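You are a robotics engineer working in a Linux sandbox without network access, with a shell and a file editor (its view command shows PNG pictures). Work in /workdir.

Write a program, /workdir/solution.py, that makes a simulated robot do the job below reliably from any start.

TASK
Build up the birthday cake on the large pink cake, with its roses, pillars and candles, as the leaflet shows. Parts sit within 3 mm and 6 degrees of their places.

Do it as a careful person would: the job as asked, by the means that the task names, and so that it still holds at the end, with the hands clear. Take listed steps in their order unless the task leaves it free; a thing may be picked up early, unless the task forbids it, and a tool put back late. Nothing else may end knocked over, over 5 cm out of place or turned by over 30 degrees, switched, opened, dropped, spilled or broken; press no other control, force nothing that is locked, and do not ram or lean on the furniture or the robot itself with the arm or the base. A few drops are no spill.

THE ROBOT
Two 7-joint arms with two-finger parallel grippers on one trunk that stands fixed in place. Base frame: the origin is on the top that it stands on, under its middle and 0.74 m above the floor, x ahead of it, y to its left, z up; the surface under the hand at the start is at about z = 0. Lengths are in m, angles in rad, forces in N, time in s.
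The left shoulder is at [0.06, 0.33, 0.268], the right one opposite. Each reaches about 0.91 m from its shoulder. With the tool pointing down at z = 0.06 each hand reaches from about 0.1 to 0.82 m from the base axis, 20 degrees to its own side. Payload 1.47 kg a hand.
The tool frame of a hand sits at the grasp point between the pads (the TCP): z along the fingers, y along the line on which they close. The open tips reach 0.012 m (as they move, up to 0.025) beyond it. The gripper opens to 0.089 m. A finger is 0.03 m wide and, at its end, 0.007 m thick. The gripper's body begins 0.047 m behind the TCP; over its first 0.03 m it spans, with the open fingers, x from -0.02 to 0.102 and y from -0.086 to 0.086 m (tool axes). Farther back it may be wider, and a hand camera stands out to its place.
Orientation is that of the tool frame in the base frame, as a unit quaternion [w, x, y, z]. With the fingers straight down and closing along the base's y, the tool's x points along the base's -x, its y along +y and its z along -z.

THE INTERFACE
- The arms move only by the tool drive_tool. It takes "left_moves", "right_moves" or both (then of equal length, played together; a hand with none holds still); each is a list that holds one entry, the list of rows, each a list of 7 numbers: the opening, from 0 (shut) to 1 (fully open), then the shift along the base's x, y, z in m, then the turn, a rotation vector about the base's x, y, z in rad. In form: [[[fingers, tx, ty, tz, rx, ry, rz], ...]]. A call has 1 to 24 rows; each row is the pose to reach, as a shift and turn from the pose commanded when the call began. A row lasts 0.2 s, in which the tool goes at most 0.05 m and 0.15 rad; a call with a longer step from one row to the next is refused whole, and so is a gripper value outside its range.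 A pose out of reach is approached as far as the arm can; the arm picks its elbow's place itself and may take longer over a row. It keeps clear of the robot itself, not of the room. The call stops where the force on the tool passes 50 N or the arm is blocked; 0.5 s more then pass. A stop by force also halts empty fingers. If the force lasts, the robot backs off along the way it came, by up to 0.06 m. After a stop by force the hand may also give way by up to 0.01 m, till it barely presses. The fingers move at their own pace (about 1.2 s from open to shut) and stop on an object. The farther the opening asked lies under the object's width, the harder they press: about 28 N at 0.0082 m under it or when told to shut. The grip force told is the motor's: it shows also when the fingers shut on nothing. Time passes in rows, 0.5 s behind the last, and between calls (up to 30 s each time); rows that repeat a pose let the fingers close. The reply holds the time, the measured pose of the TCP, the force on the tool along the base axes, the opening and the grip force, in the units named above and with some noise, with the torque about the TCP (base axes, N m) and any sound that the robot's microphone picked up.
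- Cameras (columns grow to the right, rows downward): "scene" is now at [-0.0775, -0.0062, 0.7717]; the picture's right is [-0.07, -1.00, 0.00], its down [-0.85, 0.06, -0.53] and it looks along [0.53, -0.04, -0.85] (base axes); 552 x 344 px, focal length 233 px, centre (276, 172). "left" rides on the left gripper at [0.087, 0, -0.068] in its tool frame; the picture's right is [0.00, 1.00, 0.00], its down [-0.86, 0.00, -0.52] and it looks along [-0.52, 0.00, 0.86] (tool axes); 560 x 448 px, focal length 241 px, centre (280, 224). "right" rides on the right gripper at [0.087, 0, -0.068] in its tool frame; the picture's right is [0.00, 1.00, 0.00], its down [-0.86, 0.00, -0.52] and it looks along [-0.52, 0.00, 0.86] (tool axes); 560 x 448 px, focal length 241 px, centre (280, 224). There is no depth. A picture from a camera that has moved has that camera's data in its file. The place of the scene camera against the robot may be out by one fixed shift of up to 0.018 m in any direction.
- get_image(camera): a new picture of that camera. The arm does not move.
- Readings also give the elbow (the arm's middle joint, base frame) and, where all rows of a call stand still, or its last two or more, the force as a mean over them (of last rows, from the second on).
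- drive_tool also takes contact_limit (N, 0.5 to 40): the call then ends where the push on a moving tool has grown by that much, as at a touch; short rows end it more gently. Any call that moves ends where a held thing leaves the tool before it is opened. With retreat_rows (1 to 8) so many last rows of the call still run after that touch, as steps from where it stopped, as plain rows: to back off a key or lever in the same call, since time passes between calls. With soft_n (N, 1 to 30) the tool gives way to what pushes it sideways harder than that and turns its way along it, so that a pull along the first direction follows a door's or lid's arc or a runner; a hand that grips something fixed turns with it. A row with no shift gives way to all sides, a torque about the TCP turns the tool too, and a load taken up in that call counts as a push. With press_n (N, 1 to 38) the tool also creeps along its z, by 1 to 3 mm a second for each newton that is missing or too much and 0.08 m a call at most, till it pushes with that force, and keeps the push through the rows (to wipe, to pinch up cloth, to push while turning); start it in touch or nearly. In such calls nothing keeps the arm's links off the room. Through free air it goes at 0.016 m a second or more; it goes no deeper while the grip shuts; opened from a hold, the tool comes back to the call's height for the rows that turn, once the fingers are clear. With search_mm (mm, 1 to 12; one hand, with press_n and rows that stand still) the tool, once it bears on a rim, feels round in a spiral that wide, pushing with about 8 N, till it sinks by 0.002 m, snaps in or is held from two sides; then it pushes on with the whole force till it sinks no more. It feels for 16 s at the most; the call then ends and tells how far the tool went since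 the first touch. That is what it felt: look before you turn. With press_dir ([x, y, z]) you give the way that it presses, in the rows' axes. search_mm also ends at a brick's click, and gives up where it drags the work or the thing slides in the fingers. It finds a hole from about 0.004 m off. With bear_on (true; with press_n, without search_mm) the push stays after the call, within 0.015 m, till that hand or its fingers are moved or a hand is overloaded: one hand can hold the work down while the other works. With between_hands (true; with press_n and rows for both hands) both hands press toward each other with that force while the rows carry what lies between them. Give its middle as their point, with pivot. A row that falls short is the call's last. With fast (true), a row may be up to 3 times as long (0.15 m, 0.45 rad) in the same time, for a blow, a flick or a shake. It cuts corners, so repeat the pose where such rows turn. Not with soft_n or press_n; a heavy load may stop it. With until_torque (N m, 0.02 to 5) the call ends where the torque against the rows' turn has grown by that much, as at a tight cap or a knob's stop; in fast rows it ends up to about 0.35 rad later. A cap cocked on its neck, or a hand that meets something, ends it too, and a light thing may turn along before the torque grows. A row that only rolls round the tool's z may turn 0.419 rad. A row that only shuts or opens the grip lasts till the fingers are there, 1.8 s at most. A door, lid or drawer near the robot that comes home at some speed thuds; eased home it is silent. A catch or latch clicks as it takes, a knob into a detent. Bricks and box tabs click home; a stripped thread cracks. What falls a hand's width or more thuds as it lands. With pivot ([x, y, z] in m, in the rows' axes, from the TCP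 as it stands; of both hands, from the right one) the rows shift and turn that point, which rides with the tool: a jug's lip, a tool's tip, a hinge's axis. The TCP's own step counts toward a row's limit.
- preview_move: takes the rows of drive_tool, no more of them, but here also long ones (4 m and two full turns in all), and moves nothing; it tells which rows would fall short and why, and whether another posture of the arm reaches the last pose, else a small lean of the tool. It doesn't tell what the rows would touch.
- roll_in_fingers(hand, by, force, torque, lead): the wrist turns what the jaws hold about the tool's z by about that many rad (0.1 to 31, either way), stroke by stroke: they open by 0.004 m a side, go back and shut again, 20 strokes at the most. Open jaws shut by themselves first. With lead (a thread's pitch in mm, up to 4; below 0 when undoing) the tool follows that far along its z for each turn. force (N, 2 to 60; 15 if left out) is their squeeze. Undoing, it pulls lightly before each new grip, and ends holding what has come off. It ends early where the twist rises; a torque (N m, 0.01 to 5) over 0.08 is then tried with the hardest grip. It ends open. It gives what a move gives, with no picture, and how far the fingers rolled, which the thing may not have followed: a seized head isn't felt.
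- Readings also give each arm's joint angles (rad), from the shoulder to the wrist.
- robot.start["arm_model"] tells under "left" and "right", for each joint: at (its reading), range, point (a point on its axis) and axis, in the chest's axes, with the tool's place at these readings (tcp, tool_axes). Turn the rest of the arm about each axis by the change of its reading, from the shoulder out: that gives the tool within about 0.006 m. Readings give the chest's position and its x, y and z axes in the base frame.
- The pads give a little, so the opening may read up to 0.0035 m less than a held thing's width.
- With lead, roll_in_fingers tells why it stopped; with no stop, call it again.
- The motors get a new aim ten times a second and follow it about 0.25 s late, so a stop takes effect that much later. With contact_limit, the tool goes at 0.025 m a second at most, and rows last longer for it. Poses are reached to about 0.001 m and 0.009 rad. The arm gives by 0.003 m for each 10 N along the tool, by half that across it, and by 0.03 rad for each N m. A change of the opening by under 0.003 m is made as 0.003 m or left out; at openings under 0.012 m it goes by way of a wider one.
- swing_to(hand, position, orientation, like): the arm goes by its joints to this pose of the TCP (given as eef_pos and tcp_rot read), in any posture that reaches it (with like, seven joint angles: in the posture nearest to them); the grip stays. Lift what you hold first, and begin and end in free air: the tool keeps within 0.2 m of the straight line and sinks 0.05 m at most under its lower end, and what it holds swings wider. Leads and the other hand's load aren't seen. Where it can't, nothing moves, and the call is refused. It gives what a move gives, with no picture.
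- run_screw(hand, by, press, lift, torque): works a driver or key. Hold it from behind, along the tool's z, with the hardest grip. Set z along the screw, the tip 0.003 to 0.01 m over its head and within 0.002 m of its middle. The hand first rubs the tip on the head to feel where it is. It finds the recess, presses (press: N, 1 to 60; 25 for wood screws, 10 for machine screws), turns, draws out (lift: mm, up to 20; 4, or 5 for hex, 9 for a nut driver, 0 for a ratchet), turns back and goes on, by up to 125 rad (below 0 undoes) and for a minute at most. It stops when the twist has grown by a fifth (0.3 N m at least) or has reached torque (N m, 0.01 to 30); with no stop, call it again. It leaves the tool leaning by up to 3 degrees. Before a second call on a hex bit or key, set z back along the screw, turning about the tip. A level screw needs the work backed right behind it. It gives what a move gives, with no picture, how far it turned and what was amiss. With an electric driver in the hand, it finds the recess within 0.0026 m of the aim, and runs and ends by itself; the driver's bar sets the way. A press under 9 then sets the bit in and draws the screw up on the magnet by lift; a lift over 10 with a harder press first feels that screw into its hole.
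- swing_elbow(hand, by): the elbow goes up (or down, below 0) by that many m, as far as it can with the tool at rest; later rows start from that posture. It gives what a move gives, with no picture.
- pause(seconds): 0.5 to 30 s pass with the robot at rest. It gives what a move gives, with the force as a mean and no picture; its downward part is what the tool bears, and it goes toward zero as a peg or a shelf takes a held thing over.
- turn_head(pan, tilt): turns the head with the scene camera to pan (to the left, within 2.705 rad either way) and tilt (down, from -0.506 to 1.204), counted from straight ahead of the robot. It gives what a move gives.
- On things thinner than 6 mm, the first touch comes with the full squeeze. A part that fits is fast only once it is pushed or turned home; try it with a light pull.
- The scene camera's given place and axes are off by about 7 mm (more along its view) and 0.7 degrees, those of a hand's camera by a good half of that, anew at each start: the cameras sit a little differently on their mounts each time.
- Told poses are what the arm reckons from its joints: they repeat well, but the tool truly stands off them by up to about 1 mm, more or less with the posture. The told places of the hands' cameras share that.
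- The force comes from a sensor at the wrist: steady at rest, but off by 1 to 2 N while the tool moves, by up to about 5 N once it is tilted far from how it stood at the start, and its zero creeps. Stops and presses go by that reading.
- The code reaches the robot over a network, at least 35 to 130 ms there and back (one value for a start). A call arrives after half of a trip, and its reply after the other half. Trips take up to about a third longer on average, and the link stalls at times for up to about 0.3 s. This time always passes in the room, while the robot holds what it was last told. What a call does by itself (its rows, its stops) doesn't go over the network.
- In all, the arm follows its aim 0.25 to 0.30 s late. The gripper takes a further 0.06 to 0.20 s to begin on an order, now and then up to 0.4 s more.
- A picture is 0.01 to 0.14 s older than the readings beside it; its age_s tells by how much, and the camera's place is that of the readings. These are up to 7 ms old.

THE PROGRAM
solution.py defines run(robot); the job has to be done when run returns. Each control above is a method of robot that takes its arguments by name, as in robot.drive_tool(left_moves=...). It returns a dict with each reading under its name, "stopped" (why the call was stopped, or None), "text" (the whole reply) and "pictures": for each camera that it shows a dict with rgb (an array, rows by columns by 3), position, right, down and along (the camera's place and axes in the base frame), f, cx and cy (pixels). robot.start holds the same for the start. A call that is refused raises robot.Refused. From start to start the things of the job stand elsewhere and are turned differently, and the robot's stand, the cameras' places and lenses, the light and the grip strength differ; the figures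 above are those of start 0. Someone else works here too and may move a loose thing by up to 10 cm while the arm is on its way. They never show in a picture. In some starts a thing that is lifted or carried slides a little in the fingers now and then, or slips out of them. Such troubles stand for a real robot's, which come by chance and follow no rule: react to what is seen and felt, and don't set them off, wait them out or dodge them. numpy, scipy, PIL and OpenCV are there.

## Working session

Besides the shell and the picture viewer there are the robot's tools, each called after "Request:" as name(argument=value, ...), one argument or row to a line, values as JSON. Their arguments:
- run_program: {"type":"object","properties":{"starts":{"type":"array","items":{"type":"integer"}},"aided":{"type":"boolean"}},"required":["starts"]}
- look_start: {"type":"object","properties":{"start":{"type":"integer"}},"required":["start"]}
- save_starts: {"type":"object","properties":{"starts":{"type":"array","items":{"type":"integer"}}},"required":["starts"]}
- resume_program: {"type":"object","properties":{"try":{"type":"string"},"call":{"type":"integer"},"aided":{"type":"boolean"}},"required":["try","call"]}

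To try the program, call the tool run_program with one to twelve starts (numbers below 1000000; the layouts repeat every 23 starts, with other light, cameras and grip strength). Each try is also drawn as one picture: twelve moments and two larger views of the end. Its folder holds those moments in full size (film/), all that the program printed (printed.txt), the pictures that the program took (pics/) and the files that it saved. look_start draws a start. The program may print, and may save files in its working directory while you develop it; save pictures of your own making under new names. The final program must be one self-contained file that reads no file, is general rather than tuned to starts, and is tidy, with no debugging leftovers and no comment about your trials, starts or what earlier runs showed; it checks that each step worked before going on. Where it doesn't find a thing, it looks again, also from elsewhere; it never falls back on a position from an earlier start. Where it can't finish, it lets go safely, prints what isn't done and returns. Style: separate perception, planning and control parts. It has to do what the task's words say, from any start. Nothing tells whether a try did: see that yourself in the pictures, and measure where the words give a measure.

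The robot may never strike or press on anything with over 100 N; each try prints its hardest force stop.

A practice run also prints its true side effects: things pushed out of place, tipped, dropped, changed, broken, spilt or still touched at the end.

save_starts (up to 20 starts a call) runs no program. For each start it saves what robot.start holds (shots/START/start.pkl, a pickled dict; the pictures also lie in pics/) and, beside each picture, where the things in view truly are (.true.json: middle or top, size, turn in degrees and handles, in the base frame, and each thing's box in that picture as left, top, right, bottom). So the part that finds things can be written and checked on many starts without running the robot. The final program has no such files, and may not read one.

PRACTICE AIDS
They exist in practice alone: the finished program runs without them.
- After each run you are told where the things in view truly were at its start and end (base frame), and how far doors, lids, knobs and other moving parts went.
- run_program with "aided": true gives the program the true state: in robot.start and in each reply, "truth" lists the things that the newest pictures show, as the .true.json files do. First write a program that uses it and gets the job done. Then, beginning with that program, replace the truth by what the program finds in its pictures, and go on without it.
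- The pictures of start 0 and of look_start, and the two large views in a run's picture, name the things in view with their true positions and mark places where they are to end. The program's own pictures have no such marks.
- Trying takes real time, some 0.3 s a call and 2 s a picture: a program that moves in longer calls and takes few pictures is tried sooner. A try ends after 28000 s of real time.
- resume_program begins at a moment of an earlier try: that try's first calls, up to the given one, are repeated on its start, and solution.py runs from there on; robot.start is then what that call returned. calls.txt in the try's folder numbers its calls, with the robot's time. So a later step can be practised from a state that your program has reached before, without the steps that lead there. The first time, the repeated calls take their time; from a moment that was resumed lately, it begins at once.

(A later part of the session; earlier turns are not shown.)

```bash
cd /workdir; wc -l src/*.py; ls tmp | head -100; cat src/a_geometry.py src/b_robot.py src/c_world.py
```

```text
   205 src/a_geometry.py
   134 src/b_robot.py
   264 src/c_world.py
   143 src/d_view.py
    72 src/e_scene.py
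   108 src/f_cakes.py
   186 src/g_parts.py
   117 src/h_marks.py
   200 src/m_plan.py
   251 src/n_grasp.py
    83 src/o_cradle.py
   202 src/r_motion.py
   334 src/s_scout.py
    95 src/t_bear.py
   344 src/u_job.py
    10 src/z_run.py
  2748 total
all.sh
base.py
build.sh
cal0.pkl
cal1.pkl
cal11.pkl
cal13.pkl
cal18.pkl
cal19.pkl
cal2.pkl
cal3.pkl
cal4.pkl
cal6.pkl
cal7.pkl
cal9.pkl
dev.py
devlog.py
dry.py
e.py
e1.py
e2.py
e3.py
e4.py
ed.py
exp_survey.py
fake.py
g_old.py
geo.py
insp.py
kin.py
l0.png
l1.png
lay0.pkl
lay1.pkl
lay11.pkl
lay13.pkl
lay18.pkl
lay19.pkl
lay2.pkl
lay3.pkl
lay4.pkl
lay6.pkl
lay7.pkl
lay9.pkl
lg.sh
load.py
m.png
m2.png
mont.py
mos.npy
o1
o1.txt
o2
o2.txt
parts0.pkl
parts1.pkl
parts11.pkl
parts13.pkl
parts18.pkl
parts19.pkl
parts2.pkl
parts3.pkl
parts4.pkl
parts6.pkl
parts7.pkl
parts9.pkl
planeview.py
r0.py
r1.py
r2.py
res.sh
s.png
src_bak1
src_bak2
sum.py
t1.py
t10.py
t11.py
t12.py
t13.py
t14.py
t15.py
t16.py
t17.py
t2.py
t20.py
t21.py
t22.py
t23.py
t24.py
t25.py
t26.py
t27.py
t28.py
t29.py
t3.py
t30.py
t31.py
t32.py
t33.py
"""Builds the two-tier birthday cake that the leaflet shows.

The order is the leaflet's: roses, pillars, separator plate, small cake, holders, candles.
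The file has five parts: geometry, models, perception, planning and control.
Lengths are in metres and angles in radians. A pose is a 4 x 4 matrix in the base frame.
"""
import collections
import contextlib
import copy
import functools
import itertools

import cv2
import numpy as np
from scipy import ndimage, optimize
from scipy.spatial.transform import Rotation

# ======================================================================================
# Geometry
# ======================================================================================

MM = 0.001
UP = np.array([0.0, 0.0, 1.0])


def norm(vectors):
    return np.sqrt(np.einsum('...i,...i', vectors, vectors))


def unit(vectors):
    vectors = np.asarray(vectors, float)
    return vectors / np.maximum(norm(vectors), 1e-12)[..., None]


def wrap(angle, period=2 * np.pi):
    return (angle + period / 2) % period - period / 2


def direction(azimuth, elevation=0.0):
    azimuth, elevation = np.broadcast_arrays(azimuth, elevation)
    level = np.cos(elevation)
    return np.stack([level * np.cos(azimuth), level * np.sin(azimuth), np.sin(elevation)], -1)


def azimuth_of(vectors):
    return np.arctan2(vectors[..., 1], vectors[..., 0])


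def angle_between(a, b):
    return np.arccos(np.clip(np.sum(unit(a) * unit(b), -1), -1, 1))


def rotation(vectors):
    """Rotation matrices for rotation vectors of any batch shape."""
    vectors = np.array(vectors, float)
    return Rotation.from_rotvec(vectors.reshape(-1, 3)).as_matrix().reshape(vectors.shape + (3,))


def about(axis, angles):
    """Rotation matrices about the x, y or z axis (0, 1 or 2)."""
    angles = np.asarray(angles, float)
    i, j = (axis + 1) % 3, (axis + 2) % 3
    matrix = np.zeros(angles.shape + (3, 3))
    matrix[..., axis, axis] = 1
    matrix[..., i, i] = matrix[..., j, j] = np.cos(angles)
    matrix[..., j, i] = np.sin(angles)
    matrix[..., i, j] = -matrix[..., j, i]
    return matrix


def rotation_vector(matrix):
    return Rotation.from_matrix(matrix).as_rotvec()


def axes_along(z, x_hint=(0.8, 0.6, 1e-3)):
    """Axes with the given z, and x as near to the hint as it can be."""
    z = unit(z)
    y = unit(np.cross(z, x_hint))
    return np.stack(np.broadcast_arrays(np.cross(y, z), y, z), -1)


def frame(axes=np.eye(3), origin=(0.0, 0.0, 0.0)):
    axes, origin = np.asarray(axes, float), np.asarray(origin, float)
    pose = np.zeros(np.broadcast_shapes(axes.shape[:-2], origin.shape[:-1]) + (4, 4))
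    pose[..., :3, :3], pose[..., :3, 3], pose[..., 3, 3] = axes, origin, 1
    return pose


def inverse(pose):
    back = np.swapaxes(pose[..., :3, :3], -1, -2)
    return frame(back, -(back @ pose[..., :3, 3:])[..., 0])


def shifted(pose, shift):
    return frame(pose[..., :3, :3], pose[..., :3, 3] + shift)


def blend(start, goal, shares):
    """Poses at these shares of the straight way between two poses."""
    shares = np.asarray(shares, float)[..., None]
    axes = rotation(shares * rotation_vector(goal[:3, :3] @ start[:3, :3].T)) @ start[:3, :3]
    return frame(axes, start[:3, 3] + shares * (goal - start)[:3, 3])


def steps_between(start, goal, pace, turn):
    """How many steps, of the given length and turn at most, lead from one pose to another."""
    angle = norm(rotation_vector(goal[:3, :3] @ start[:3, :3].T))
    return int(np.ceil(max(norm((goal - start)[:3, 3]) / pace, angle / turn, 1)))


def transform(pose, points):
    """Points (m, 3) as placed by each of the poses (..., 4, 4)."""
    return points @ np.swapaxes(pose[..., :3, :3], -1, -2) + pose[..., None, :3, 3]


def grid(*axes):
    """Every combination of the given values, one to a row."""
    return np.stack(np.meshgrid(*axes, indexing='ij'), -1).reshape(-1, len(axes))


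def slab(origin, rays, half):
    """Where rays enter and leave the slab |x| <= half."""
    rays = np.where(np.abs(rays) < 1e-9, 1e-9, rays)
    a, b = (-half - origin) / rays, (half - origin) / rays
    return np.minimum(a, b), np.maximum(a, b)


class Solid:
    """A convex body round the origin of its pose; `reach` is the radius that bounds it."""

    def __init__(self, pose, reach):
        self.pose, self.reach = pose, reach
        self.axes, self.centre = pose[:3, :3], pose[:3, 3]

    def distance(self, points):
        """Signed distance from the surface."""
        excess = self.excess(*np.tensordot(self.axes, points - self.centre, (0, -1)))
        outside = np.sqrt(sum(np.maximum(part, 0) ** 2 for part in excess))
        return outside + np.minimum(functools.reduce(np.maximum, excess), 0)

    def hit(self, origin, rays):
        """How far along each ray the body is met; infinite for a miss."""
        enter, leave = self.span((origin - self.centre) @ self.axes, rays @ self.axes)
        return np.where((enter < leave) & (enter > 0), enter, np.inf)


class Ball(Solid):
    def __init__(self, centre, radius):
        super().__init__(frame(origin=centre), radius)

    def excess(self, x, y, z):
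        return [np.sqrt(x * x + y * y + z * z) - self.reach]

    def span(self, origin, rays):
        middle = -(rays @ origin)
        half = np.sqrt(np.maximum(middle ** 2 - origin @ origin + self.reach ** 2, 0))
        return middle - half, middle + half


class Box(Solid):
    def __init__(self, pose, half):
        self.half = np.array(half, float)
        super().__init__(pose, norm(self.half))

    @classmethod
    def between(cls, a, b, half_x, half_y):
        """A bar from a to b whose first axis lies along x as far as it can."""
        a, b = np.array(a, float), np.array(b, float)
        pose = frame(axes_along(b - a, (1, 0, 0)), (a + b) / 2)
        return cls(pose, (half_x, half_y, norm(b - a) / 2 + min(half_x, half_y)))

    def moved(self, pose):
        return Box(pose @ self.pose, self.half)

    def excess(self, *local):
        return [np.abs(value) - half for value, half in zip(local, self.half)]

    def span(self, origin, rays):
        enter, leave = slab(origin, rays, self.half)
        return enter.max(-1), leave.min(-1)

    def balls(self):
        """Overlapping balls (x, y, z, radius) that fill the box but for its edges."""
        radius = self.half.min()
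        spans = self.half - radius
        centres = grid(*(np.linspace(-s, s, 1 + int(np.ceil(1.25 * s / radius - 0.05))) for s in spans))
        return np.c_[transform(self.pose, centres), np.full(len(centres), radius)]


class Cylinder(Solid):
    def __init__(self, start, axis, length, radius):
        self.half, self.radius = length / 2, radius
        super().__init__(frame(axes_along(axis), start + unit(axis) * self.half), np.hypot(self.half, radius))

    def excess(self, x, y, z):
        return [np.sqrt(x * x + y * y) - self.radius, np.abs(z) - self.half]

    def span(self, origin, rays):
        square = np.maximum(norm(rays[..., :2]) ** 2, 1e-12)
        middle = -(rays[..., :2] @ origin[:2]) / square
        half = np.sqrt(np.maximum(middle ** 2 - (origin[:2] @ origin[:2] - self.radius ** 2) / square, 0))
        enter, leave = slab(origin[2], rays[..., 2], self.half)
        return np.maximum(enter, middle - half), np.minimum(leave, middle + half)


# ======================================================================================
# Models: the robot
# ======================================================================================

HANDS = ('left', 'right')
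OTHER = {'left': 'right', 'right': 'left'}
WIDEST = 89 * MM
PAD_HALF_WIDTH, PAD_LENGTH = 15 * MM, 38 * MM
MOUNT = frame(np.array([[0, 1, 0], [-0.8558, 0, -0.5173], [-0.5173, 0, 0.8558]]).T, (0.087, 0, -0.068))
HEAD_POST = [Cylinder(np.zeros(3), UP, 0.2, 0.06), Box(frame(origin=(0.02, 0, 0.13)), (0.09, 0.035, 0.07)),
             Cylinder(np.array([-0.05, 0, 0.15]), UP, 0.75, 0.075)]


def finger_reach(opening):
    """How far the finger tips stand beyond the tool's origin; they swing on 55 mm links."""
    sideways = 35.5 * MM - (WIDEST - opening) / 2
    return np.sqrt((55 * MM) ** 2 - sideways ** 2) - 30 * MM


def hand_boxes(opening):
    """The hand in the tool frame, as two lists of boxes: the fingers and the rest."""
    gap, tip = opening / 2 / MM, finger_reach(opening) / MM
    knuckle = np.array([46, -44]) + np.array([32, -21]) * opening / WIDEST

    def block(centre, half, axes=np.eye(3)):
        return Box(frame(axes, np.array(centre) * MM), np.array(half) * MM)

    def link(side, a, b, half_x, half_y):
        ends = [np.array([0, side * y, z]) * MM for y, z in (a, b)]
        return Box.between(*ends, half_x * MM, half_y * MM)

    fingers, rest = [], []
    for side in (-1, 1):
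        fingers += [block((0, side * (gap + 3.5), tip - 19), (15, 3.5, 19)),
                    block((0, side * (gap + 8.5), tip - 27), (9, 4.5, 18))]
        rest += [link(side, (gap + 10, tip - 47), (20, -68), 15, 7),
                 link(side, (gap + 13, tip - 45), knuckle, 9, 9),
                 link(side, knuckle, (35, -85), 9, 9),
                 block((0, side * 47, -165), (10, 10, 10))]
    rest += [block((4.5, 0, -66), (27, 51, 19)), block((0, 0, -112), (37, 50, 37)),
             block((-44, 0, -100), (14, 17, 20)), block((0, 0, -225), (40, 40, 78)),
             block((95, 0, -82), (16, 16, 16), MOUNT[:3, :3]),
             Box.between(np.array([85, 0, -92]) * MM, np.array([38, 0, -124]) * MM, 7 * MM, 7 * MM)]
    return fingers, rest


@functools.lru_cache(64)
def hand_balls(opening):
    """The hand as balls (x, y, z, radius) in the tool frame; all but the fingers get some slack."""
    fingers, rest = hand_boxes(opening)
    corners = grid([-14 * MM, 14 * MM], np.outer([-1, 1], opening / 2 + np.array([1, 6]) * MM).ravel(),
                   [finger_reach(opening) - 1 * MM], [1 * MM])
    return np.vstack([corners] + [box.balls() for box in fingers] + [box.balls() + [0, 0, 0, 3 * MM] for box in rest])


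class Arm:
    """Kinematics of one arm, from the model in the start reading."""

    LIMIT_MARGIN = np.array([0.3, 0.15, 0.3, 0.15, 0.35, 0.12, 0.4])
    COLUMN = [(0, 0.11), (0.08, 0.07), (0.14, 0.07), (0.2, 0.07), (0.26, 0.075)]
    UPPER_ARM = [(0, 82), (0.17, 82), (0.35, 82), (0.35, 40), (0.35, 0), (0.6, 0)]
    BALL_RADII = np.array([56, 56, 56, 56, 56, 60, 60, 60, 60, 60, 85, 70, 62, 62, 70, 58, 58, 58]) * MM

    def __init__(self, start, hand):
        model = start['arm_model'][hand]
        chest = frame(np.array(start['chest axes']).T, start['chest position'])
        self.low, self.high = np.array(model['range']).T
        self.points = transform(chest, np.array(model['point']))
        self.axes = unit(np.array(model['axis']) @ chest[:3, :3].T)
        tool_axes = rotation(rotation_vector(np.array(model['tool_axes']).T))
        self.tool = chest @ frame(tool_axes, model['tcp'])
        self.tool, self.points, self.axes = (x[0] for x in self.forward(-np.array([model['at']])))
        self.shoulder = self.points[1]
        self.column = np.array([[*(self.shoulder - UP * drop), radius] for drop, radius in self.COLUMN])
        self.signs = np.sign(self.axes[range(7), [2, 1, 2, 1, 2, 1, 2]])

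    def forward(self, joints):
        """Tool poses, and a point on and the direction of each joint's axis, for joints (n, 7)."""
        turns = rotation(joints[:, :, None] * self.axes)
        axes, shift = np.tile(np.eye(3), (len(joints), 1, 1)), np.zeros((len(joints), 3))
        points, directions = [], []
        for j in range(7):
            points.append(axes @ self.points[j] + shift)
            directions.append(axes @ self.axes[j])
            axes = axes @ turns[:, j]
            shift = points[-1] - axes @ self.points[j]
        return frame(axes, shift) @ self.tool, np.stack(points, 1), np.stack(directions, 1)

    def postures(self, poses):
        """Elbow-up joints (..., 2, 7) for both wrist branches, and whether each is usable."""
        upper, fore, wrist = np.diff(self.points[[1, 3, 4, 6]], axis=0)
        motion = (poses @ inverse(self.tool))[..., None, :, :]
        turned = motion[..., :3, :3]
        flange = turned @ self.points[6] + motion[..., :3, 3] - self.shoulder
        branch = np.array([1.0, -1.0])
        centre = (flange - turned[..., 2] * wrist[2]) * np.ones((2, 1))
        for _ in range(9):
            span, swivel = norm(centre), azimuth_of(centre)
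            slope = np.arctan2(norm(centre[..., :2]), centre[..., 2])
            spread = (upper @ upper - fore @ fore) / span
            cosines = (span + spread) / 2 / norm(upper), (span - spread) / 2 / norm(fore)
            lean = slope - np.arccos(np.clip(cosines[0], -1, 1)) - np.arctan2(upper[0], upper[2])
            bend = slope + np.arccos(np.clip(cosines[1], -1, 1)) - np.arctan2(fore[0], fore[2])
            forearm = about(2, swivel) @ about(1, bend)
            rest = np.swapaxes(forearm, -1, -2) @ turned
            twist = np.arctan2(branch * rest[..., 1, 2], branch * rest[..., 0, 2])
            nod = branch * np.arccos(np.clip(rest[..., 2, 2], -1, 1))
            previous, centre = centre, flange - forearm @ about(2, twist) @ about(1, nod) @ wrist
        roll = np.arctan2(branch * rest[..., 2, 1], -branch * rest[..., 2, 0])
        joints = np.stack([swivel, lean, 0 * lean, bend - lean, twist, nod, roll], -1) * self.signs
        usable = (norm(centre - previous) < 2 * MM) & (np.maximum(*np.abs(cosines)) < 0.992)
        within = (joints > self.low + self.LIMIT_MARGIN) & (joints < self.high - self.LIMIT_MARGIN)
        return joints, usable & within.all(-1)

    def balls(self, joints, hand):
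        """Centres (n, m, 3) and radii (m) of balls that cover the arm and the hand's balls."""
        tools, points, axes = self.forward(joints)
        shoulder, upper_end, elbow, wrist, flange = (points[:, j] for j in (1, 2, 3, 4, 6))
        along = axes[:, 4] * np.sign(np.sum(axes[:, 4] * (wrist - elbow), -1))[:, None]
        inward, across = (-np.sign(self.shoulder[1]) * self.signs[j] * axes[:, j] for j in (1, 3))
        centres = [shoulder + (upper_end - shoulder) * share + inward * aside * MM for share, aside in self.UPPER_ARM]
        centres += [(centres[-1] + elbow + across * 0.05) / 2] + [elbow + across * aside for aside in (-0.05, 0, 0.05)]
        centres += [wrist - along * back for back in (0.33, 0.26, 0.19, 0.12, 0.05)]
        centres += [wrist - axes[:, 5] * 0.04, wrist + axes[:, 5] * 0.04, (2 * wrist + flange) / 3]
        centres = np.concatenate([np.stack(centres, 1), transform(tools, hand[:, :3])], 1)
        return centres, np.r_[self.BALL_RADII, hand[:, 3]]

    def solids(self, joints, tool, opening):
        """The arm and its hand as solids, to tell what they hide."""
        centres, radii = self.balls(joints[None], np.zeros((0, 4)))
        balls = np.vstack([self.column, np.c_[centres[0], radii]])
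        return [Ball(ball[:3], ball[3]) for ball in balls] + [box.moved(tool) for box in sum(hand_boxes(opening), [])]


# ======================================================================================
# Models: the things of the job
# ======================================================================================

class Shape:
    """A body of revolution. Its frame lies in the middle of its top, with z down its axis.

    The profile lists (depth, radius, colour of the surface that follows), and the holes in
    its top are (x, y, radius), all in millimetres. A part is pinched at one of the depths in
    `grips`, and its lowest end goes into its seat by the length `entry`; `feet` may stand out below the body.
    """

    def __init__(self, name, profile, holes=(), grips=(), entry=0, feet=0):
        self.name, self.grips, self.entry, self.feet = name, np.array(grips) * MM, entry * MM, feet * MM
        self.depths, self.radii = np.array([row[:2] for row in profile], float).T * MM
        self.colours = [row[2] for row in profile]
        self.length, self.radius = self.depths[-1], self.radii.max()
        levels = np.linspace(0, self.length, 100)
        self.middle = np.average(levels, weights=self.radius_at(levels) ** 2)
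        holes = np.array(holes, float).reshape(-1, 3) * MM
        self.holes, self.bores = holes * [1, 1, 0], holes[:, 2]

    def radius_at(self, depths):
        return np.interp(depths, self.depths, self.radii, 0, 0)

    def reversed(self, pose):
        """The pose turned end for end."""
        return pose @ frame(about(0, np.pi), UP * 2 * self.middle)

    def balls(self, pose):
        """Balls (x, y, z, radius) that roughly fill the body at a pose."""
        found = []
        for start, end, radius, _ in self.sections():
            size = min(radius, 9 * MM)
            across = np.linspace(size - radius, radius - size, int(np.ceil(radius / size * 1.5 - 0.5)))
            centres = grid(across, across, np.linspace(start, end, 2 + int((end - start) / size)))
            centres = centres[norm(centres[:, :2]) < radius - size / 2]
            found.append(np.c_[transform(pose, centres), np.full(len(centres), size)])
        return np.vstack(found)

    def sections(self):
        """Cylinders (from, to, radius, colour) that cover the body."""
        found = []
        for i in np.flatnonzero(np.diff(self.depths) > 0):
            start, end, radius = self.depths[i], self.depths[i + 1], self.radii[i:i + 2].max()
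            if found and abs(found[-1][2] - radius) < 1.3 * MM:
                start, radius = found[-1][0], max(radius, found.pop()[2])
            found.append((start, end, radius, self.colours[i]))
        return found


def rose(colour):
    head = [(0, 2.5), (1, 5), (3.2, 7.7), (6.6, 11), (14, 11), (17, 8.2)]
    stem = [(17, 2.9), (34, 2.9), (37, 1.7)]
    return Shape(colour + ' rose', [(*row, colour) for row in head] + [(*row, 'white') for row in stem],
                 grips=[10, 29], entry=20)


def plain(colour, *profile):
    return [(*row, colour) for row in profile]


def ring_of_holes(count, radius, first, bore):
    return [(*(radius * direction(np.radians(first + 360 * i / count)))[:2], bore) for i in range(count)]


ROSES = {colour: rose(colour) for colour in ('red', 'yellow')}
PILLAR = Shape('pillar', plain('white', (0, 11.3), (5, 11.3), (12, 8.6), (45, 8.6), (46, 11.3), (50, 11.3),
                               (50, 4.8), (66, 4.8), (72, 1.8)), grips=[3, 22, 33, 48, 61], entry=22)
HOLDER = Shape('holder', plain('gold', (0, 8.3), (14.5, 7.7), (15, 3), (31, 3), (33, 2)), grips=[7, 26], entry=18)
CANDLE = Shape('candle', plain('blue', (0, 2.5), (4, 4.5), (55, 4.5), (57, 3.5)), grips=[14, 24], entry=12)
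PLATE = Shape('plate', plain('white', (0, 3), (3, 6), (25, 6), (25, 55.5), (30, 55.5)), grips=[9, 14], entry=9, feet=9)
FOOT = Shape('foot', plain('white', (0, 5), (5, 4.6), (9, 2.5)))
BIG_CAKE = Shape('large cake', plain('pink', (0, 97), (73, 97)) + plain('gold', (73, 115), (77, 115)),
                 ring_of_holes(6, 75, 0, 3.7) + ring_of_holes(4, 40, 45, 5.6))
SMALL_CAKE = Shape('small cake', plain('white', (0, 53), (51, 53)) + plain('gold', (51, 72), (55, 72)),
                   ring_of_holes(4, 30, 45, 3.7), entry=25)

# The grey board, seen from below. Its racks are (x of each hole, y, height above the table, bore).
MAT_HALF = np.array([0.42, 0.15, 0.005])
MAT_TOP = 2 * MAT_HALF[2]
RACKS = [(range(-375, -264, 55), 110, 32, 3.7), (range(-375, -264, 55), 50, 32, 3.7),
         (range(-365, -199, 55), -110, 34, 5.6), (range(170, 306, 45), 55, 30, 3.7),
         (range(215, 366, 50), 115, 26, 5.0)]
BOARD = Shape('board', plain('grey', (0, 1), (32, 1)), [(x, y, bore) for xs, y, _, bore in RACKS[:4] for x in xs])
STAND_PLACE, STAND_RADIUS, STAND_TOP = np.array([0.29, -0.06, 0]), 36 * MM, 38 * MM

# The leaflet: a sheet on a stand. It leans back by the first angle, or by the second if it lies on its back.
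SHEET_HALF = np.array([0, 0.21, 0.1485])
SHEET_LEANS = np.radians([26.8, 50.7])

FEET = BIG_CAKE.holes[6:] + UP * PLATE.length
PLATFORMS = ('board', BIG_CAKE.name, PLATE.name, SMALL_CAKE.name)


def upright(origin, yaw=0.0):
    """The pose of a shape that stands with its top at the origin."""
    return frame(about(2, yaw) @ about(0, np.pi), origin)


class Obstacle:
    """Anything that the arms keep clear of."""

    def __init__(self, name, solids, colour=None):
        self.name, self.colour = name, colour
        self.fill(solids)

    def solids_of(self, *colours):
        return self.solids if self.colour in colours else []

    def fill(self, solids):
        self.solids = solids
        self.centre = np.mean([solid.centre for solid in solids], 0)
        self.reach = max(norm(solid.centre - self.centre) + solid.reach for solid in solids)
        self.summit = max(99 - solid.distance(solid.centre * [1, 1, 0] + 99 * UP) for solid in solids)

    def distance(self, points):
        return np.min([solid.distance(points) for solid in self.solids], 0)


class Thing(Obstacle):
    """A thing of the job, with its shape and its pose."""

    def __init__(self, shape, pose):
        self.name, self.shape = shape.name, shape
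        self.place(pose)

    def place(self, pose):
        self.pose, self.top, self.axis = pose, pose[:3, 3], pose[:3, 2]
        self.middle = self.point(self.shape.middle)
        self.fill([Cylinder(self.point(a), self.axis, b - a, r) for a, b, r, _ in self.shape.sections()])

    def point(self, depth):
        return self.top + self.axis * depth

    def solids_of(self, *colours):
        return [solid for solid, section in zip(self.solids, self.shape.sections()) if section[3] in colours]

    def holes(self):
        return transform(self.pose, self.shape.holes)


class Seat:
    """The place of a part: its top lies `height` above the top of the host, over one of its holes or its middle."""

    def __init__(self, shape, host, hole, height):
        self.shape, self.host, self.hole, self.part = shape, host, hole, None
        self.place = frame(origin=(0 if hole is None else host.shape.holes[hole]) - UP * height * MM)

    @property
    def pose(self):
        return self.host.pose @ self.place

    def shift(self, shift):
        self.place = inverse(self.host.pose) @ shifted(self.pose, shift)

    @property
    def mouth(self):
        """Where the part's lowest end goes in."""
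        return self.pose[:3, 3] - UP * (self.shape.length + self.shape.feet - self.shape.entry)


def seats_of(cake, small):
    """The seats of all parts, in the leaflet's steps."""
    return [[Seat(ROSES[('red', 'yellow')[hole % 2]], cake, hole, 17) for hole in range(6)],
            [Seat(PILLAR, cake, hole, 50) for hole in range(6, 10)],
            [Seat(PLATE, cake, None, 80)],
            [Seat(SMALL_CAKE, cake, None, 110)],
            [Seat(HOLDER, small, hole, 15) for hole in range(4)],
            [Seat(CANDLE, small, hole, 60) for hole in range(4)]]


def board_at(pose):
    """The board with its racks and the small cake's stand."""
    table = BOARD.length
    blocks = [((0, 0, table - MAT_HALF[2]), MAT_HALF)]
    for xs, y, height, _ in RACKS:
        blocks.append((np.array([np.mean(xs), y, table / MM - height / 2]) * MM,
                       np.array([np.ptp(xs) / 2 + 18, 14.5, height / 2]) * MM))
    foot = transform(pose, STAND_PLACE[None])[0] * [1, 1, 0]
    solids = [Box(pose @ frame(origin=centre), half) for centre, half in blocks]
    return Obstacle('board', solids + [Cylinder(foot, UP, STAND_TOP, STAND_RADIUS)])


def leaflet_at(sheet):
    """The leaflet with the stand behind it; the sheet's pose lies in its middle, with x the way it faces."""
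    ridge = transform(sheet, SHEET_HALF[None] * [0, 0, 1])[0]
    back = -unit(sheet[:3, 0] * [1, 1, 0])
    heel = ridge * [1, 1, 0] + back * 0.06
    rear = frame(axes_along(ridge - heel, back), (ridge + heel) / 2)
    return Obstacle('leaflet', [Box(sheet @ frame(origin=(-3 * MM, 0, 0)), SHEET_HALF + 4 * MM),
                                Box(rear @ frame(origin=(-0.03, 0, -0.02)), (0.03, 0.17, ridge[2] / 2 - 0.02)),
                                Box(frame(axes_along(UP, back), heel - back * 0.09), (0.095, 0.21, 6 * MM))], 'white')


def level_under(points, platforms):
    """The height of the highest platform over or under each point; the table is at 0."""
    level = np.zeros(points.shape[:-1])
    for solid in platforms:
        within = solid.distance(points * [1, 1, 0] + solid.centre * UP) < 0
        level = np.maximum(level, within * (solid.centre[2] + np.ravel(solid.half)[-1]))
    return level


# Where the leaflet may stand, till it has been found: out on the table, or in front of the robot.
UNSEEN = [Obstacle('far', [Box(frame(origin=(0.73, 0, 0)), (0.5, 1.2, 0.27))]),
          Obstacle('near', [Box(frame(origin=(0.25, -0.04, 0)), (0.12, 0.21, 0.27))])]


class World:
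    """What is known to stand on the table."""

    ROOM = 30 * MM

    def __init__(self):
        self.items = []
        self.reset()

    def reset(self):
        self.items[:] = [Obstacle('head post', HEAD_POST), *UNSEEN]

    def add(self, item):
        self.items.append(item)
        return item

    def without(self, item):
        other = copy.copy(self)
        other.items = [kept for kept in self.items if kept is not item]
        return other

    def things(self):
        return [item for item in self.items if isinstance(item, Thing)]

    def solids(self, ignore=()):
        return [solid for item in self.items if item not in ignore for solid in item.solids]

    def platforms(self, spot, radius):
        """The level-topped solids near a spot on which a part could rest; the mat comes first."""
        large = [solid for item in self.items if item.name in PLATFORMS for solid in item.solids]
        return large[:1] + [solid for solid in large[1:] if solid.distance(spot) < radius]

    def mat(self):
        return next(item for item in self.items if item.name == 'board').solids[0]

    def room(self, points, ignore):
        """How far each point is from all that stands on the table or the mat."""
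        mat = self.mat()
        return np.min([solid.distance(points) for solid in self.solids(ignore) if solid is not mat], 0)

    def clearance(self, centres, radii, ignore=()):
        """The least gap, up to ROOM, between each set of balls (n, m, 3) and the world."""
        points, radii = centres.reshape(-1, 3), np.broadcast_to(radii, centres.shape[:2]).ravel()
        gaps = np.minimum(points[:, 2] - np.minimum(radii, 0.06), self.ROOM)
        bottoms = points[:, 2] - radii - self.ROOM
        for item in self.items:
            if item in ignore:
                continue
            low = np.flatnonzero(bottoms < item.summit)
            near = low[norm(points[low] - item.centre) < item.reach + self.ROOM + radii[low]]
            if len(near):
                gaps[near] = np.minimum(gaps[near], item.distance(points[near]) - radii[near])
        return gaps.reshape(centres.shape[:2]).min(1)
```

```bash
cd /workdir; cat src/u_job.py src/z_run.py
```

```text
# ======================================================================================
# Control: the job
# ======================================================================================

FAIR_COST, DETOUR_COST, PATIENCE = 8.0, 4.5, 12
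TOUCH, PUSH, PULL = 3.0, 6.5, 14.0


class Builder:
    """Brings the parts into their seats, one after the other."""

    def __init__(self, robot):
        self.world = World()
        self.planner = Planner(robot.start, self.world)
        self.handling = Handling(self.planner)
        self.arms = Arms(robot, self.planner)
        self.scout = Scout(self.arms)
        self.close_views, self.detours = {}, collections.Counter()
        self.held, self.fumbles = None, 0

    def build(self):
        """Takes the leaflet's steps in order. The roses, which stay within reach, are checked again at the end."""
        for attempts_left in (2, 1, 0):
            try:
                if not self.scout.seats:
                    self.scout.survey()
                break
            except Setback:
                if not attempts_left:
                    raise
                self.arms.park()
        for seats in self.scout.seats + self.scout.seats[:1]:
            self.complete(seats)
            if len(seats) > 1:
                with contextlib.suppress(NoWay):
                    self.scout.review(seats)
                self.complete(seats)

    def finish(self):
        """Puts down whatever is still in a hand, and takes the hands away from the work."""
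        for _ in range(3):
            with contextlib.suppress(Setback):
                if self.held:
                    self.lay_down([])
        with contextlib.suppress(Setback):
            self.arms.park()

    def undone(self):
        """The names of the parts that are not in their places."""
        if not self.scout.seats:
            return ['all parts']
        return [seat.shape.name for seats in self.scout.seats for seat in seats if not seat.part]

    def complete(self, seats):
        """Works till the seats of one step are filled, and sorts out what goes wrong on the way."""
        trouble, in_vain = None, 0
        while free := [seat for seat in seats if not seat.part]:
            if in_vain > PATIENCE:
                raise trouble or Setback(f'a {free[0].shape.name} would not go into its place')
            self.handling.whim = 0.1 * max(in_vain - 1, 0)
            try:
                if trouble:
                    self.recover(trouble)
                trouble = None
                self.advance(free)
            except Setback as setback:
                trouble = setback
            in_vain = 0 if any(seat.part for seat in free) else in_vain + 1

    def recover(self, trouble):
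        """Finds out again what the trouble has put in doubt."""
        self.close_views.clear()
        if self.held:
            self.fumbles += 1
            self.feel()
        if isinstance(trouble, NoWay):
            self.arms.park()
        elif isinstance(trouble, Lost) and trouble.shape in PARTS:
            self.scout.search(trouble.shape, trouble.spot)
        elif isinstance(trouble, Lost):
            self.scout.search_cake(trouble.shape)

    def advance(self, seats):
        """Takes one step toward filling the seats: seats a part, or brings it to where it is easier to take."""
        if self.held:
            hand, thing, hold = self.held
            put = self.insertion(seats, thing, hand, hold[None], np.zeros(1)) if self.fumbles < 3 else None
        elif seats[0].shape is SMALL_CAKE:
            return self.mount(seats[0])
        else:
            thing, pick, put = self.choose(seats)
            if seat := self.seat_under(thing, seats):
                return self.confirm(thing, seat)
            if pick is None:
                return self.drag(thing)
            self.take(thing, pick)
        if put is None:
            return self.lay_down(seats)
        return self.insert(min(seats, key=lambda seat: norm((put.tool @ put.hold - seat.pose)[:3, 3])), put)

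    def mount(self, seat):
        """Sets the small cake on the spike, once there is room for the hands on both sides of it."""
        scout, small = self.scout, self.scout.small
        if scout.lacking(HOLDER):
            scout.search(HOLDER, small.top)
        scout.find_spike(seat)
        scout.locate(small, 20 * MM)
        plan = plan_cradle(self.handling, small, seat)
        if plan is None:
            return self.clear_stand(seat)
        if not Bearer(self.arms, small, plan).mount():
            raise Setback('the small cake did not get onto the spike')
        scout.locate(small, 8 * MM, 12 * MM)
        if norm(small.top - seat.pose[:3, 3]) > 4 * MM:
            raise Setback('the small cake does not sit on the plate')
        seat.part = small
        return None

    def clear_stand(self, seat):
        """Takes away a loose part that keeps the hands from the small cake."""
        small = self.scout.small
        near = sorted(self.scout.loose(HOLDER) + self.scout.loose(CANDLE), key=lambda thing: small.distance(thing.middle))
        thing = next((thing for i, thing in enumerate(near) if plan_cradle(self.handling, small, seat, near[:i + 1])), None)
        if thing is None:
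            raise Setback('no way to take the small cake')
        self.close_views[thing] = self.scout.inspect(thing)
        detour = self.handling.paired(thing, functools.partial(self.laying, thing), False)
        if detour is None:
            return self.drag(thing)
        self.take(thing, detour[0])
        return self.lay_down([])

    @staticmethod
    def seat_under(thing, seats):
        """The seat in which a part stands already, or None."""
        for seat in seats:
            miss = thing.top - seat.pose[:3, 3]
            if seat.shape is thing.shape and thing.axis[2] < -0.99 and norm(miss[:2]) < 3 * MM and miss[2] < seat.shape.entry - 4 * MM:
                return seat
        return None

    def choose(self, seats):
        """The part to take next, and its pick and insertion if it has any. Awkward parts go first, while there is most room."""
        shapes = dict.fromkeys(seat.shape for seat in seats)
        plans, parts = [], [thing for shape in shapes for thing in self.scout.loose(shape)]
        for thing in sorted(parts, key=lambda thing: -thing.axis[2]):
            if thing not in self.close_views:
                self.close_views[thing] = self.scout.inspect(thing)
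            if self.seat_under(thing, seats):
                return thing, None, None
            direct = self.handling.paired(thing, functools.partial(self.insertion, seats, thing), True)
            if direct:
                plans.append((direct[1].cost, thing, *direct))
            toll = DETOUR_COST * (1 + self.detours[thing])
            if not direct or direct[1].cost > toll + 1:
                detour = self.handling.paired(thing, functools.partial(self.laying, thing), False)
                if detour:
                    plans.append((detour[1].cost + toll, thing, detour[0], None))
            if any(plan[0] < FAIR_COST for plan in plans):
                break
        if plans:
            return min(plans, key=lambda plan: plan[0])[1:]
        if len(parts) < len(seats):
            raise Lost(next(seat.shape for seat in seats if self.scout.lacking(seat.shape)), seats[0].mouth)
        return min(parts, key=lambda thing: self.detours[thing]), None, None

    def insertion(self, seats, thing, hand, holds, costs):
        return self.handling.insertion(hand, thing, holds, costs, [seat for seat in seats if seat.shape is thing.shape])

    def layings(self, thing, hand, holds, costs, count):
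        return self.handling.layings(hand, thing, holds, costs, self.handling.free_spots(hand, self.scout.board, thing), count)

    def laying(self, thing, hand, holds, costs):
        return next(iter(self.layings(thing, hand, holds, costs, 1)), None)

    def serves(self, put, thing, seats):
        """Whether a part that this move has laid down can then be taken straight to a seat."""
        pose = put.tool @ put.hold
        floor = level_under(pose[:3, 3], [self.world.mat()])
        lying = Thing(thing.shape, frame(axes_along(pose[:3, 2] * [1, 1, 0], UP), pose[:3, 3] * [1, 1, 0] + UP * (floor + thing.shape.radius)))
        self.world.add(lying)
        plan = self.handling.paired(lying, functools.partial(self.insertion, seats, lying), True)
        self.world.items.remove(lying)
        return plan is not None and plan[1].cost < FAIR_COST

    def drag(self, thing):
        """Draws a part out of a corner, with the finger tips on top of it."""
        plan = self.handling.dragging(thing)
        self.detours[thing] += 1
        if plan is None:
            raise Setback(f'no way to take a {thing.name}')
        arms, (move, shift) = self.arms, plan
        hand = move.hand
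        del self.close_views[thing]
        arms.grip(hand, move.opening)
        arms.go(hand, shifted(move.tool, UP * LIFT), move.joints)
        arms.slide(hand, shifted(move.tool, UP * 8 * MM), 12 * MM, 1)
        arms.slide(hand, shifted(move.tool, -UP * 5 * MM), 1 * MM, 1, contact_limit=TOUCH)
        start = arms.pose(hand)
        arms.slide(hand, shifted(start, shift), 4 * MM, 1, press_n=5, press_dir=[0, 0, -1], contact_limit=PULL)
        thing.place(shifted(thing.pose, (arms.pose(hand) - start)[:3, 3] * [1, 1, 0]))
        arms.slide(hand, shifted(arms.pose(hand), UP * LIFT), 10 * MM)

    def take(self, thing, pick):
        """Closes in on the part, looks once more, pinches it and lifts it."""
        arms, hand, views, before = self.arms, pick.hand, self.close_views.pop(thing), thing.pose
        arms.grip(hand, pick.opening)
        arms.go(hand, drawn_back(pick.tool, STAND_OFF), pick.joints)
        self.scout.check(thing, views + [arms.picture(hand)])
        tool = self.handling.eased(hand, thing.pose @ inverse(before) @ pick.tool, pick)
        arms.slide(hand, drawn_back(tool, 22 * MM), rests=1)
        arms.slide(hand, tool, 4 * MM, 2, contact_limit=TOUCH + 1)
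        if norm(arms.pose(hand)[:3, 3] - tool[:3, 3]) > 4 * MM:
            arms.slide(hand, drawn_back(tool, STAND_OFF))
            raise Setback(f'the fingers met something on their way to a {thing.name}')
        if arms.grip(hand, 0.0) < 2.5 * MM:
            arms.grip(hand, pick.opening)
            arms.slide(hand, drawn_back(tool, STAND_OFF))
            raise Setback(f'the fingers missed a {thing.name}')
        self.world.items.remove(thing)
        self.note_hold(hand, thing, pinched(inverse(arms.pose(hand)) @ thing.pose, thing.shape))
        arms.slide(hand, shifted(arms.pose(hand), UP * 15 * MM), 5 * MM, contact_limit=PULL)
        arms.slide(hand, shifted(tool, UP * LIFT), 15 * MM)
        self.feel()

    def note_hold(self, hand, thing, hold):
        self.held = (hand, thing, hold)
        self.arms.load[hand] = thing.shape.balls(hold)

    def forget_hold(self):
        self.arms.load[self.held[0]], self.held, self.fumbles = np.zeros((0, 4)), None, 0

    def feel(self):
        """Makes sure that the part is still between the fingers."""
        hand, thing, _ = self.held
        self.arms.rest()
        if self.arms.opening(hand) < 2.5 * MM:
            self.forget_hold()
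            raise Lost(thing.shape, self.arms.pose(hand)[:3, 3])

    def let_go(self, opening, rise):
        hand, thing, hold = self.held
        tool = self.arms.pose(hand)
        self.arms.grip(hand, opening)
        self.forget_hold()
        self.world.add(thing).place(tool @ hold)
        self.arms.slide(hand, shifted(self.arms.pose(hand), UP * 15 * MM), 5 * MM)
        self.arms.slide(hand, shifted(tool, UP * rise))

    def lay_down(self, seats):
        """Lays the held part on a free spot, if possible so that it is easy to take to one of the seats."""
        hand, thing, hold = self.held
        puts = self.layings(thing, hand, hold[None], np.zeros(1), 10)
        if not puts:
            raise Setback(f'no place to lay down a {thing.name}')
        meant = thing.shape is not PLATE and any(seat.shape is thing.shape for seat in seats)
        put = next((put for put in puts if meant and self.serves(put, thing, seats)), puts[0])
        self.arms.go(hand, shifted(put.tool, UP * LIFT), put.joints)
        self.feel()
        self.arms.slide(hand, shifted(put.tool, UP * 15 * MM))
        self.arms.slide(hand, shifted(put.tool, -UP * MM), 2 * MM, 1, contact_limit=TOUCH)
        self.let_go(put.opening, LIFT)
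        self.detours[thing] += 1

    def measure_hold(self, seat, put, trust, sides):
        """Looks at the held part over its seat and corrects the hold; returns the part's pose."""
        arms, (hand, thing, hold) = self.arms, self.held
        thing.place(arms.pose(hand) @ hold)
        views = self.scout.register(self.scout.watch(hand, thing, seat, put.joints, sides), seat, thing.solids)
        pose = fit_held(thing.shape, [view.past(self.world.solids()) for view in views], thing.pose,
                        arms.pose(hand), self.planner.random, trust)
        self.note_hold(hand, thing, inverse(arms.pose(hand)) @ pose)
        return pose

    def align(self, seat, put, trust, sides):
        """Hovers over the seat till it is known how the part lies in the hand; returns the move that fits that, or None."""
        arms, (hand, thing, _), entry = self.arms, self.held, seat.shape.entry
        for _ in range(4):
            hover = shifted(put.tool, UP * (entry + HOVER - (put.tool @ put.hold - seat.pose)[2, 3]))
            if norm((arms.pose(hand) - hover)[:3, 3]) > 0.03 or np.abs(arms.joints(hand) - put.joints[1]).max() > 0.45:
                arms.go(hand, shifted(put.tool, UP * (entry + LIFT)), put.joints)
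            arms.slide(hand, hover, 12 * MM, 1)
            self.feel()
            pose = self.measure_hold(seat, put, trust, sides)
            put = self.handling.insertion(hand, thing, self.held[2][None], np.zeros(1), [seat], pose)
            if put is None or (steps_between(arms.pose(hand), put.tool, 1, 0.09) == 1 and norm((pose - seat.pose)[:2, 3]) < 5 * MM):
                break
        return put

    def feel_in(self, seat, put, count, span):
        """Lowers the held part into the seat's mouth, trying beside the aim if it bears on the rim; tells whether it went in.

        Once its tapered tip is past the rim, it gets a firmer push.
        """
        arms, hand, entry = self.arms, put.hand, seat.shape.entry
        mouth = shifted(put.tool, UP * (entry - (put.tool @ put.hold - seat.pose)[2, 3]))
        for probe in probes(seat, put.tool, count, span):
            arms.slide(hand, shifted(probe @ mouth, UP * 4 * MM), 6 * MM, 2)
            arms.slide(hand, shifted(probe @ mouth, UP * 3 * MM), 1 * MM, 2)
            idle = arms.force(hand)[2]
            for limit in (TOUCH, PUSH - 1.5):
                stopped = arms.slide(hand, shifted(probe @ mouth, -UP * min(0.6 * entry, 8 * MM)), 0.8 * MM, 2, contact_limit=limit)
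                if not stopped and arms.force(hand)[2] - idle < limit / 2:
                    return True
                if (mouth - arms.pose(hand))[2, 3] < 3.5 * MM:
                    break
            arms.slide(hand, shifted(arms.pose(hand), UP * 8 * MM), 4 * MM)
        return False

    def insert(self, seat, put):
        """Brings the held part over its seat, feels it in and pushes it home."""
        hand, thing, hold = self.held
        if thing.shape is PLATE:
            self.note_hold(hand, thing, self.scout.find_feet(hand, hold))
            put = self.insertion([seat], thing, hand, self.held[2][None], np.zeros(1))
        for trust, sides, count, span in ((0.11, 1, 2, 2 * MM), (0.02, 2, 6, 2 * MM), (0.02, 2, 8, 3.5 * MM)):
            put = put and self.align(seat, put, trust, sides)
            if put and self.feel_in(seat, put, count, span):
                self.arms.press(hand, put.tool[2, 3], PUSH)
                self.let_go(put.opening, seat.shape.entry + LIFT)
                return self.confirm(thing, seat)
        self.arms.slide(hand, shifted(self.arms.pose(hand), UP * LIFT))
        return self.lay_down([seat])

    def confirm(self, thing, seat):
        """Checks that the part stands in its seat, and pushes it down while it stands proud."""
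        self.close_views.pop(thing, None)
        for _ in range(3):
            height = self.scout.gauge(thing, seat)
            if height < 1.8 * MM:
                seat.part = thing
                return thing.place(seat.pose)
            thing.place(shifted(seat.pose, UP * height))
            tamp = self.seat_under(thing, [seat]) and self.handling.tamping(thing, seat)
            if not tamp:
                break
            self.arms.grip(tamp.hand, 0.0)
            self.arms.go(tamp.hand, shifted(tamp.tool, UP * LIFT), tamp.joints)
            self.arms.slide(tamp.hand, shifted(tamp.tool, UP * (height + 3 * MM)), 12 * MM, 1)
            self.arms.press(tamp.hand, tamp.tool[2, 3], PUSH)
            self.arms.slide(tamp.hand, shifted(tamp.tool, UP * LIFT))
        raise Setback(f'a {thing.name} does not go home')


def run(robot):
    builder = Builder(robot)
    try:
        builder.build()
    except Setback as setback:
        print(f'Stopped: {setback}.')
    finally:
        builder.finish()
    undone = builder.undone()
    print('Not in place: ' + ', '.join(undone) + '.' if undone else 'The cake is built.')
```

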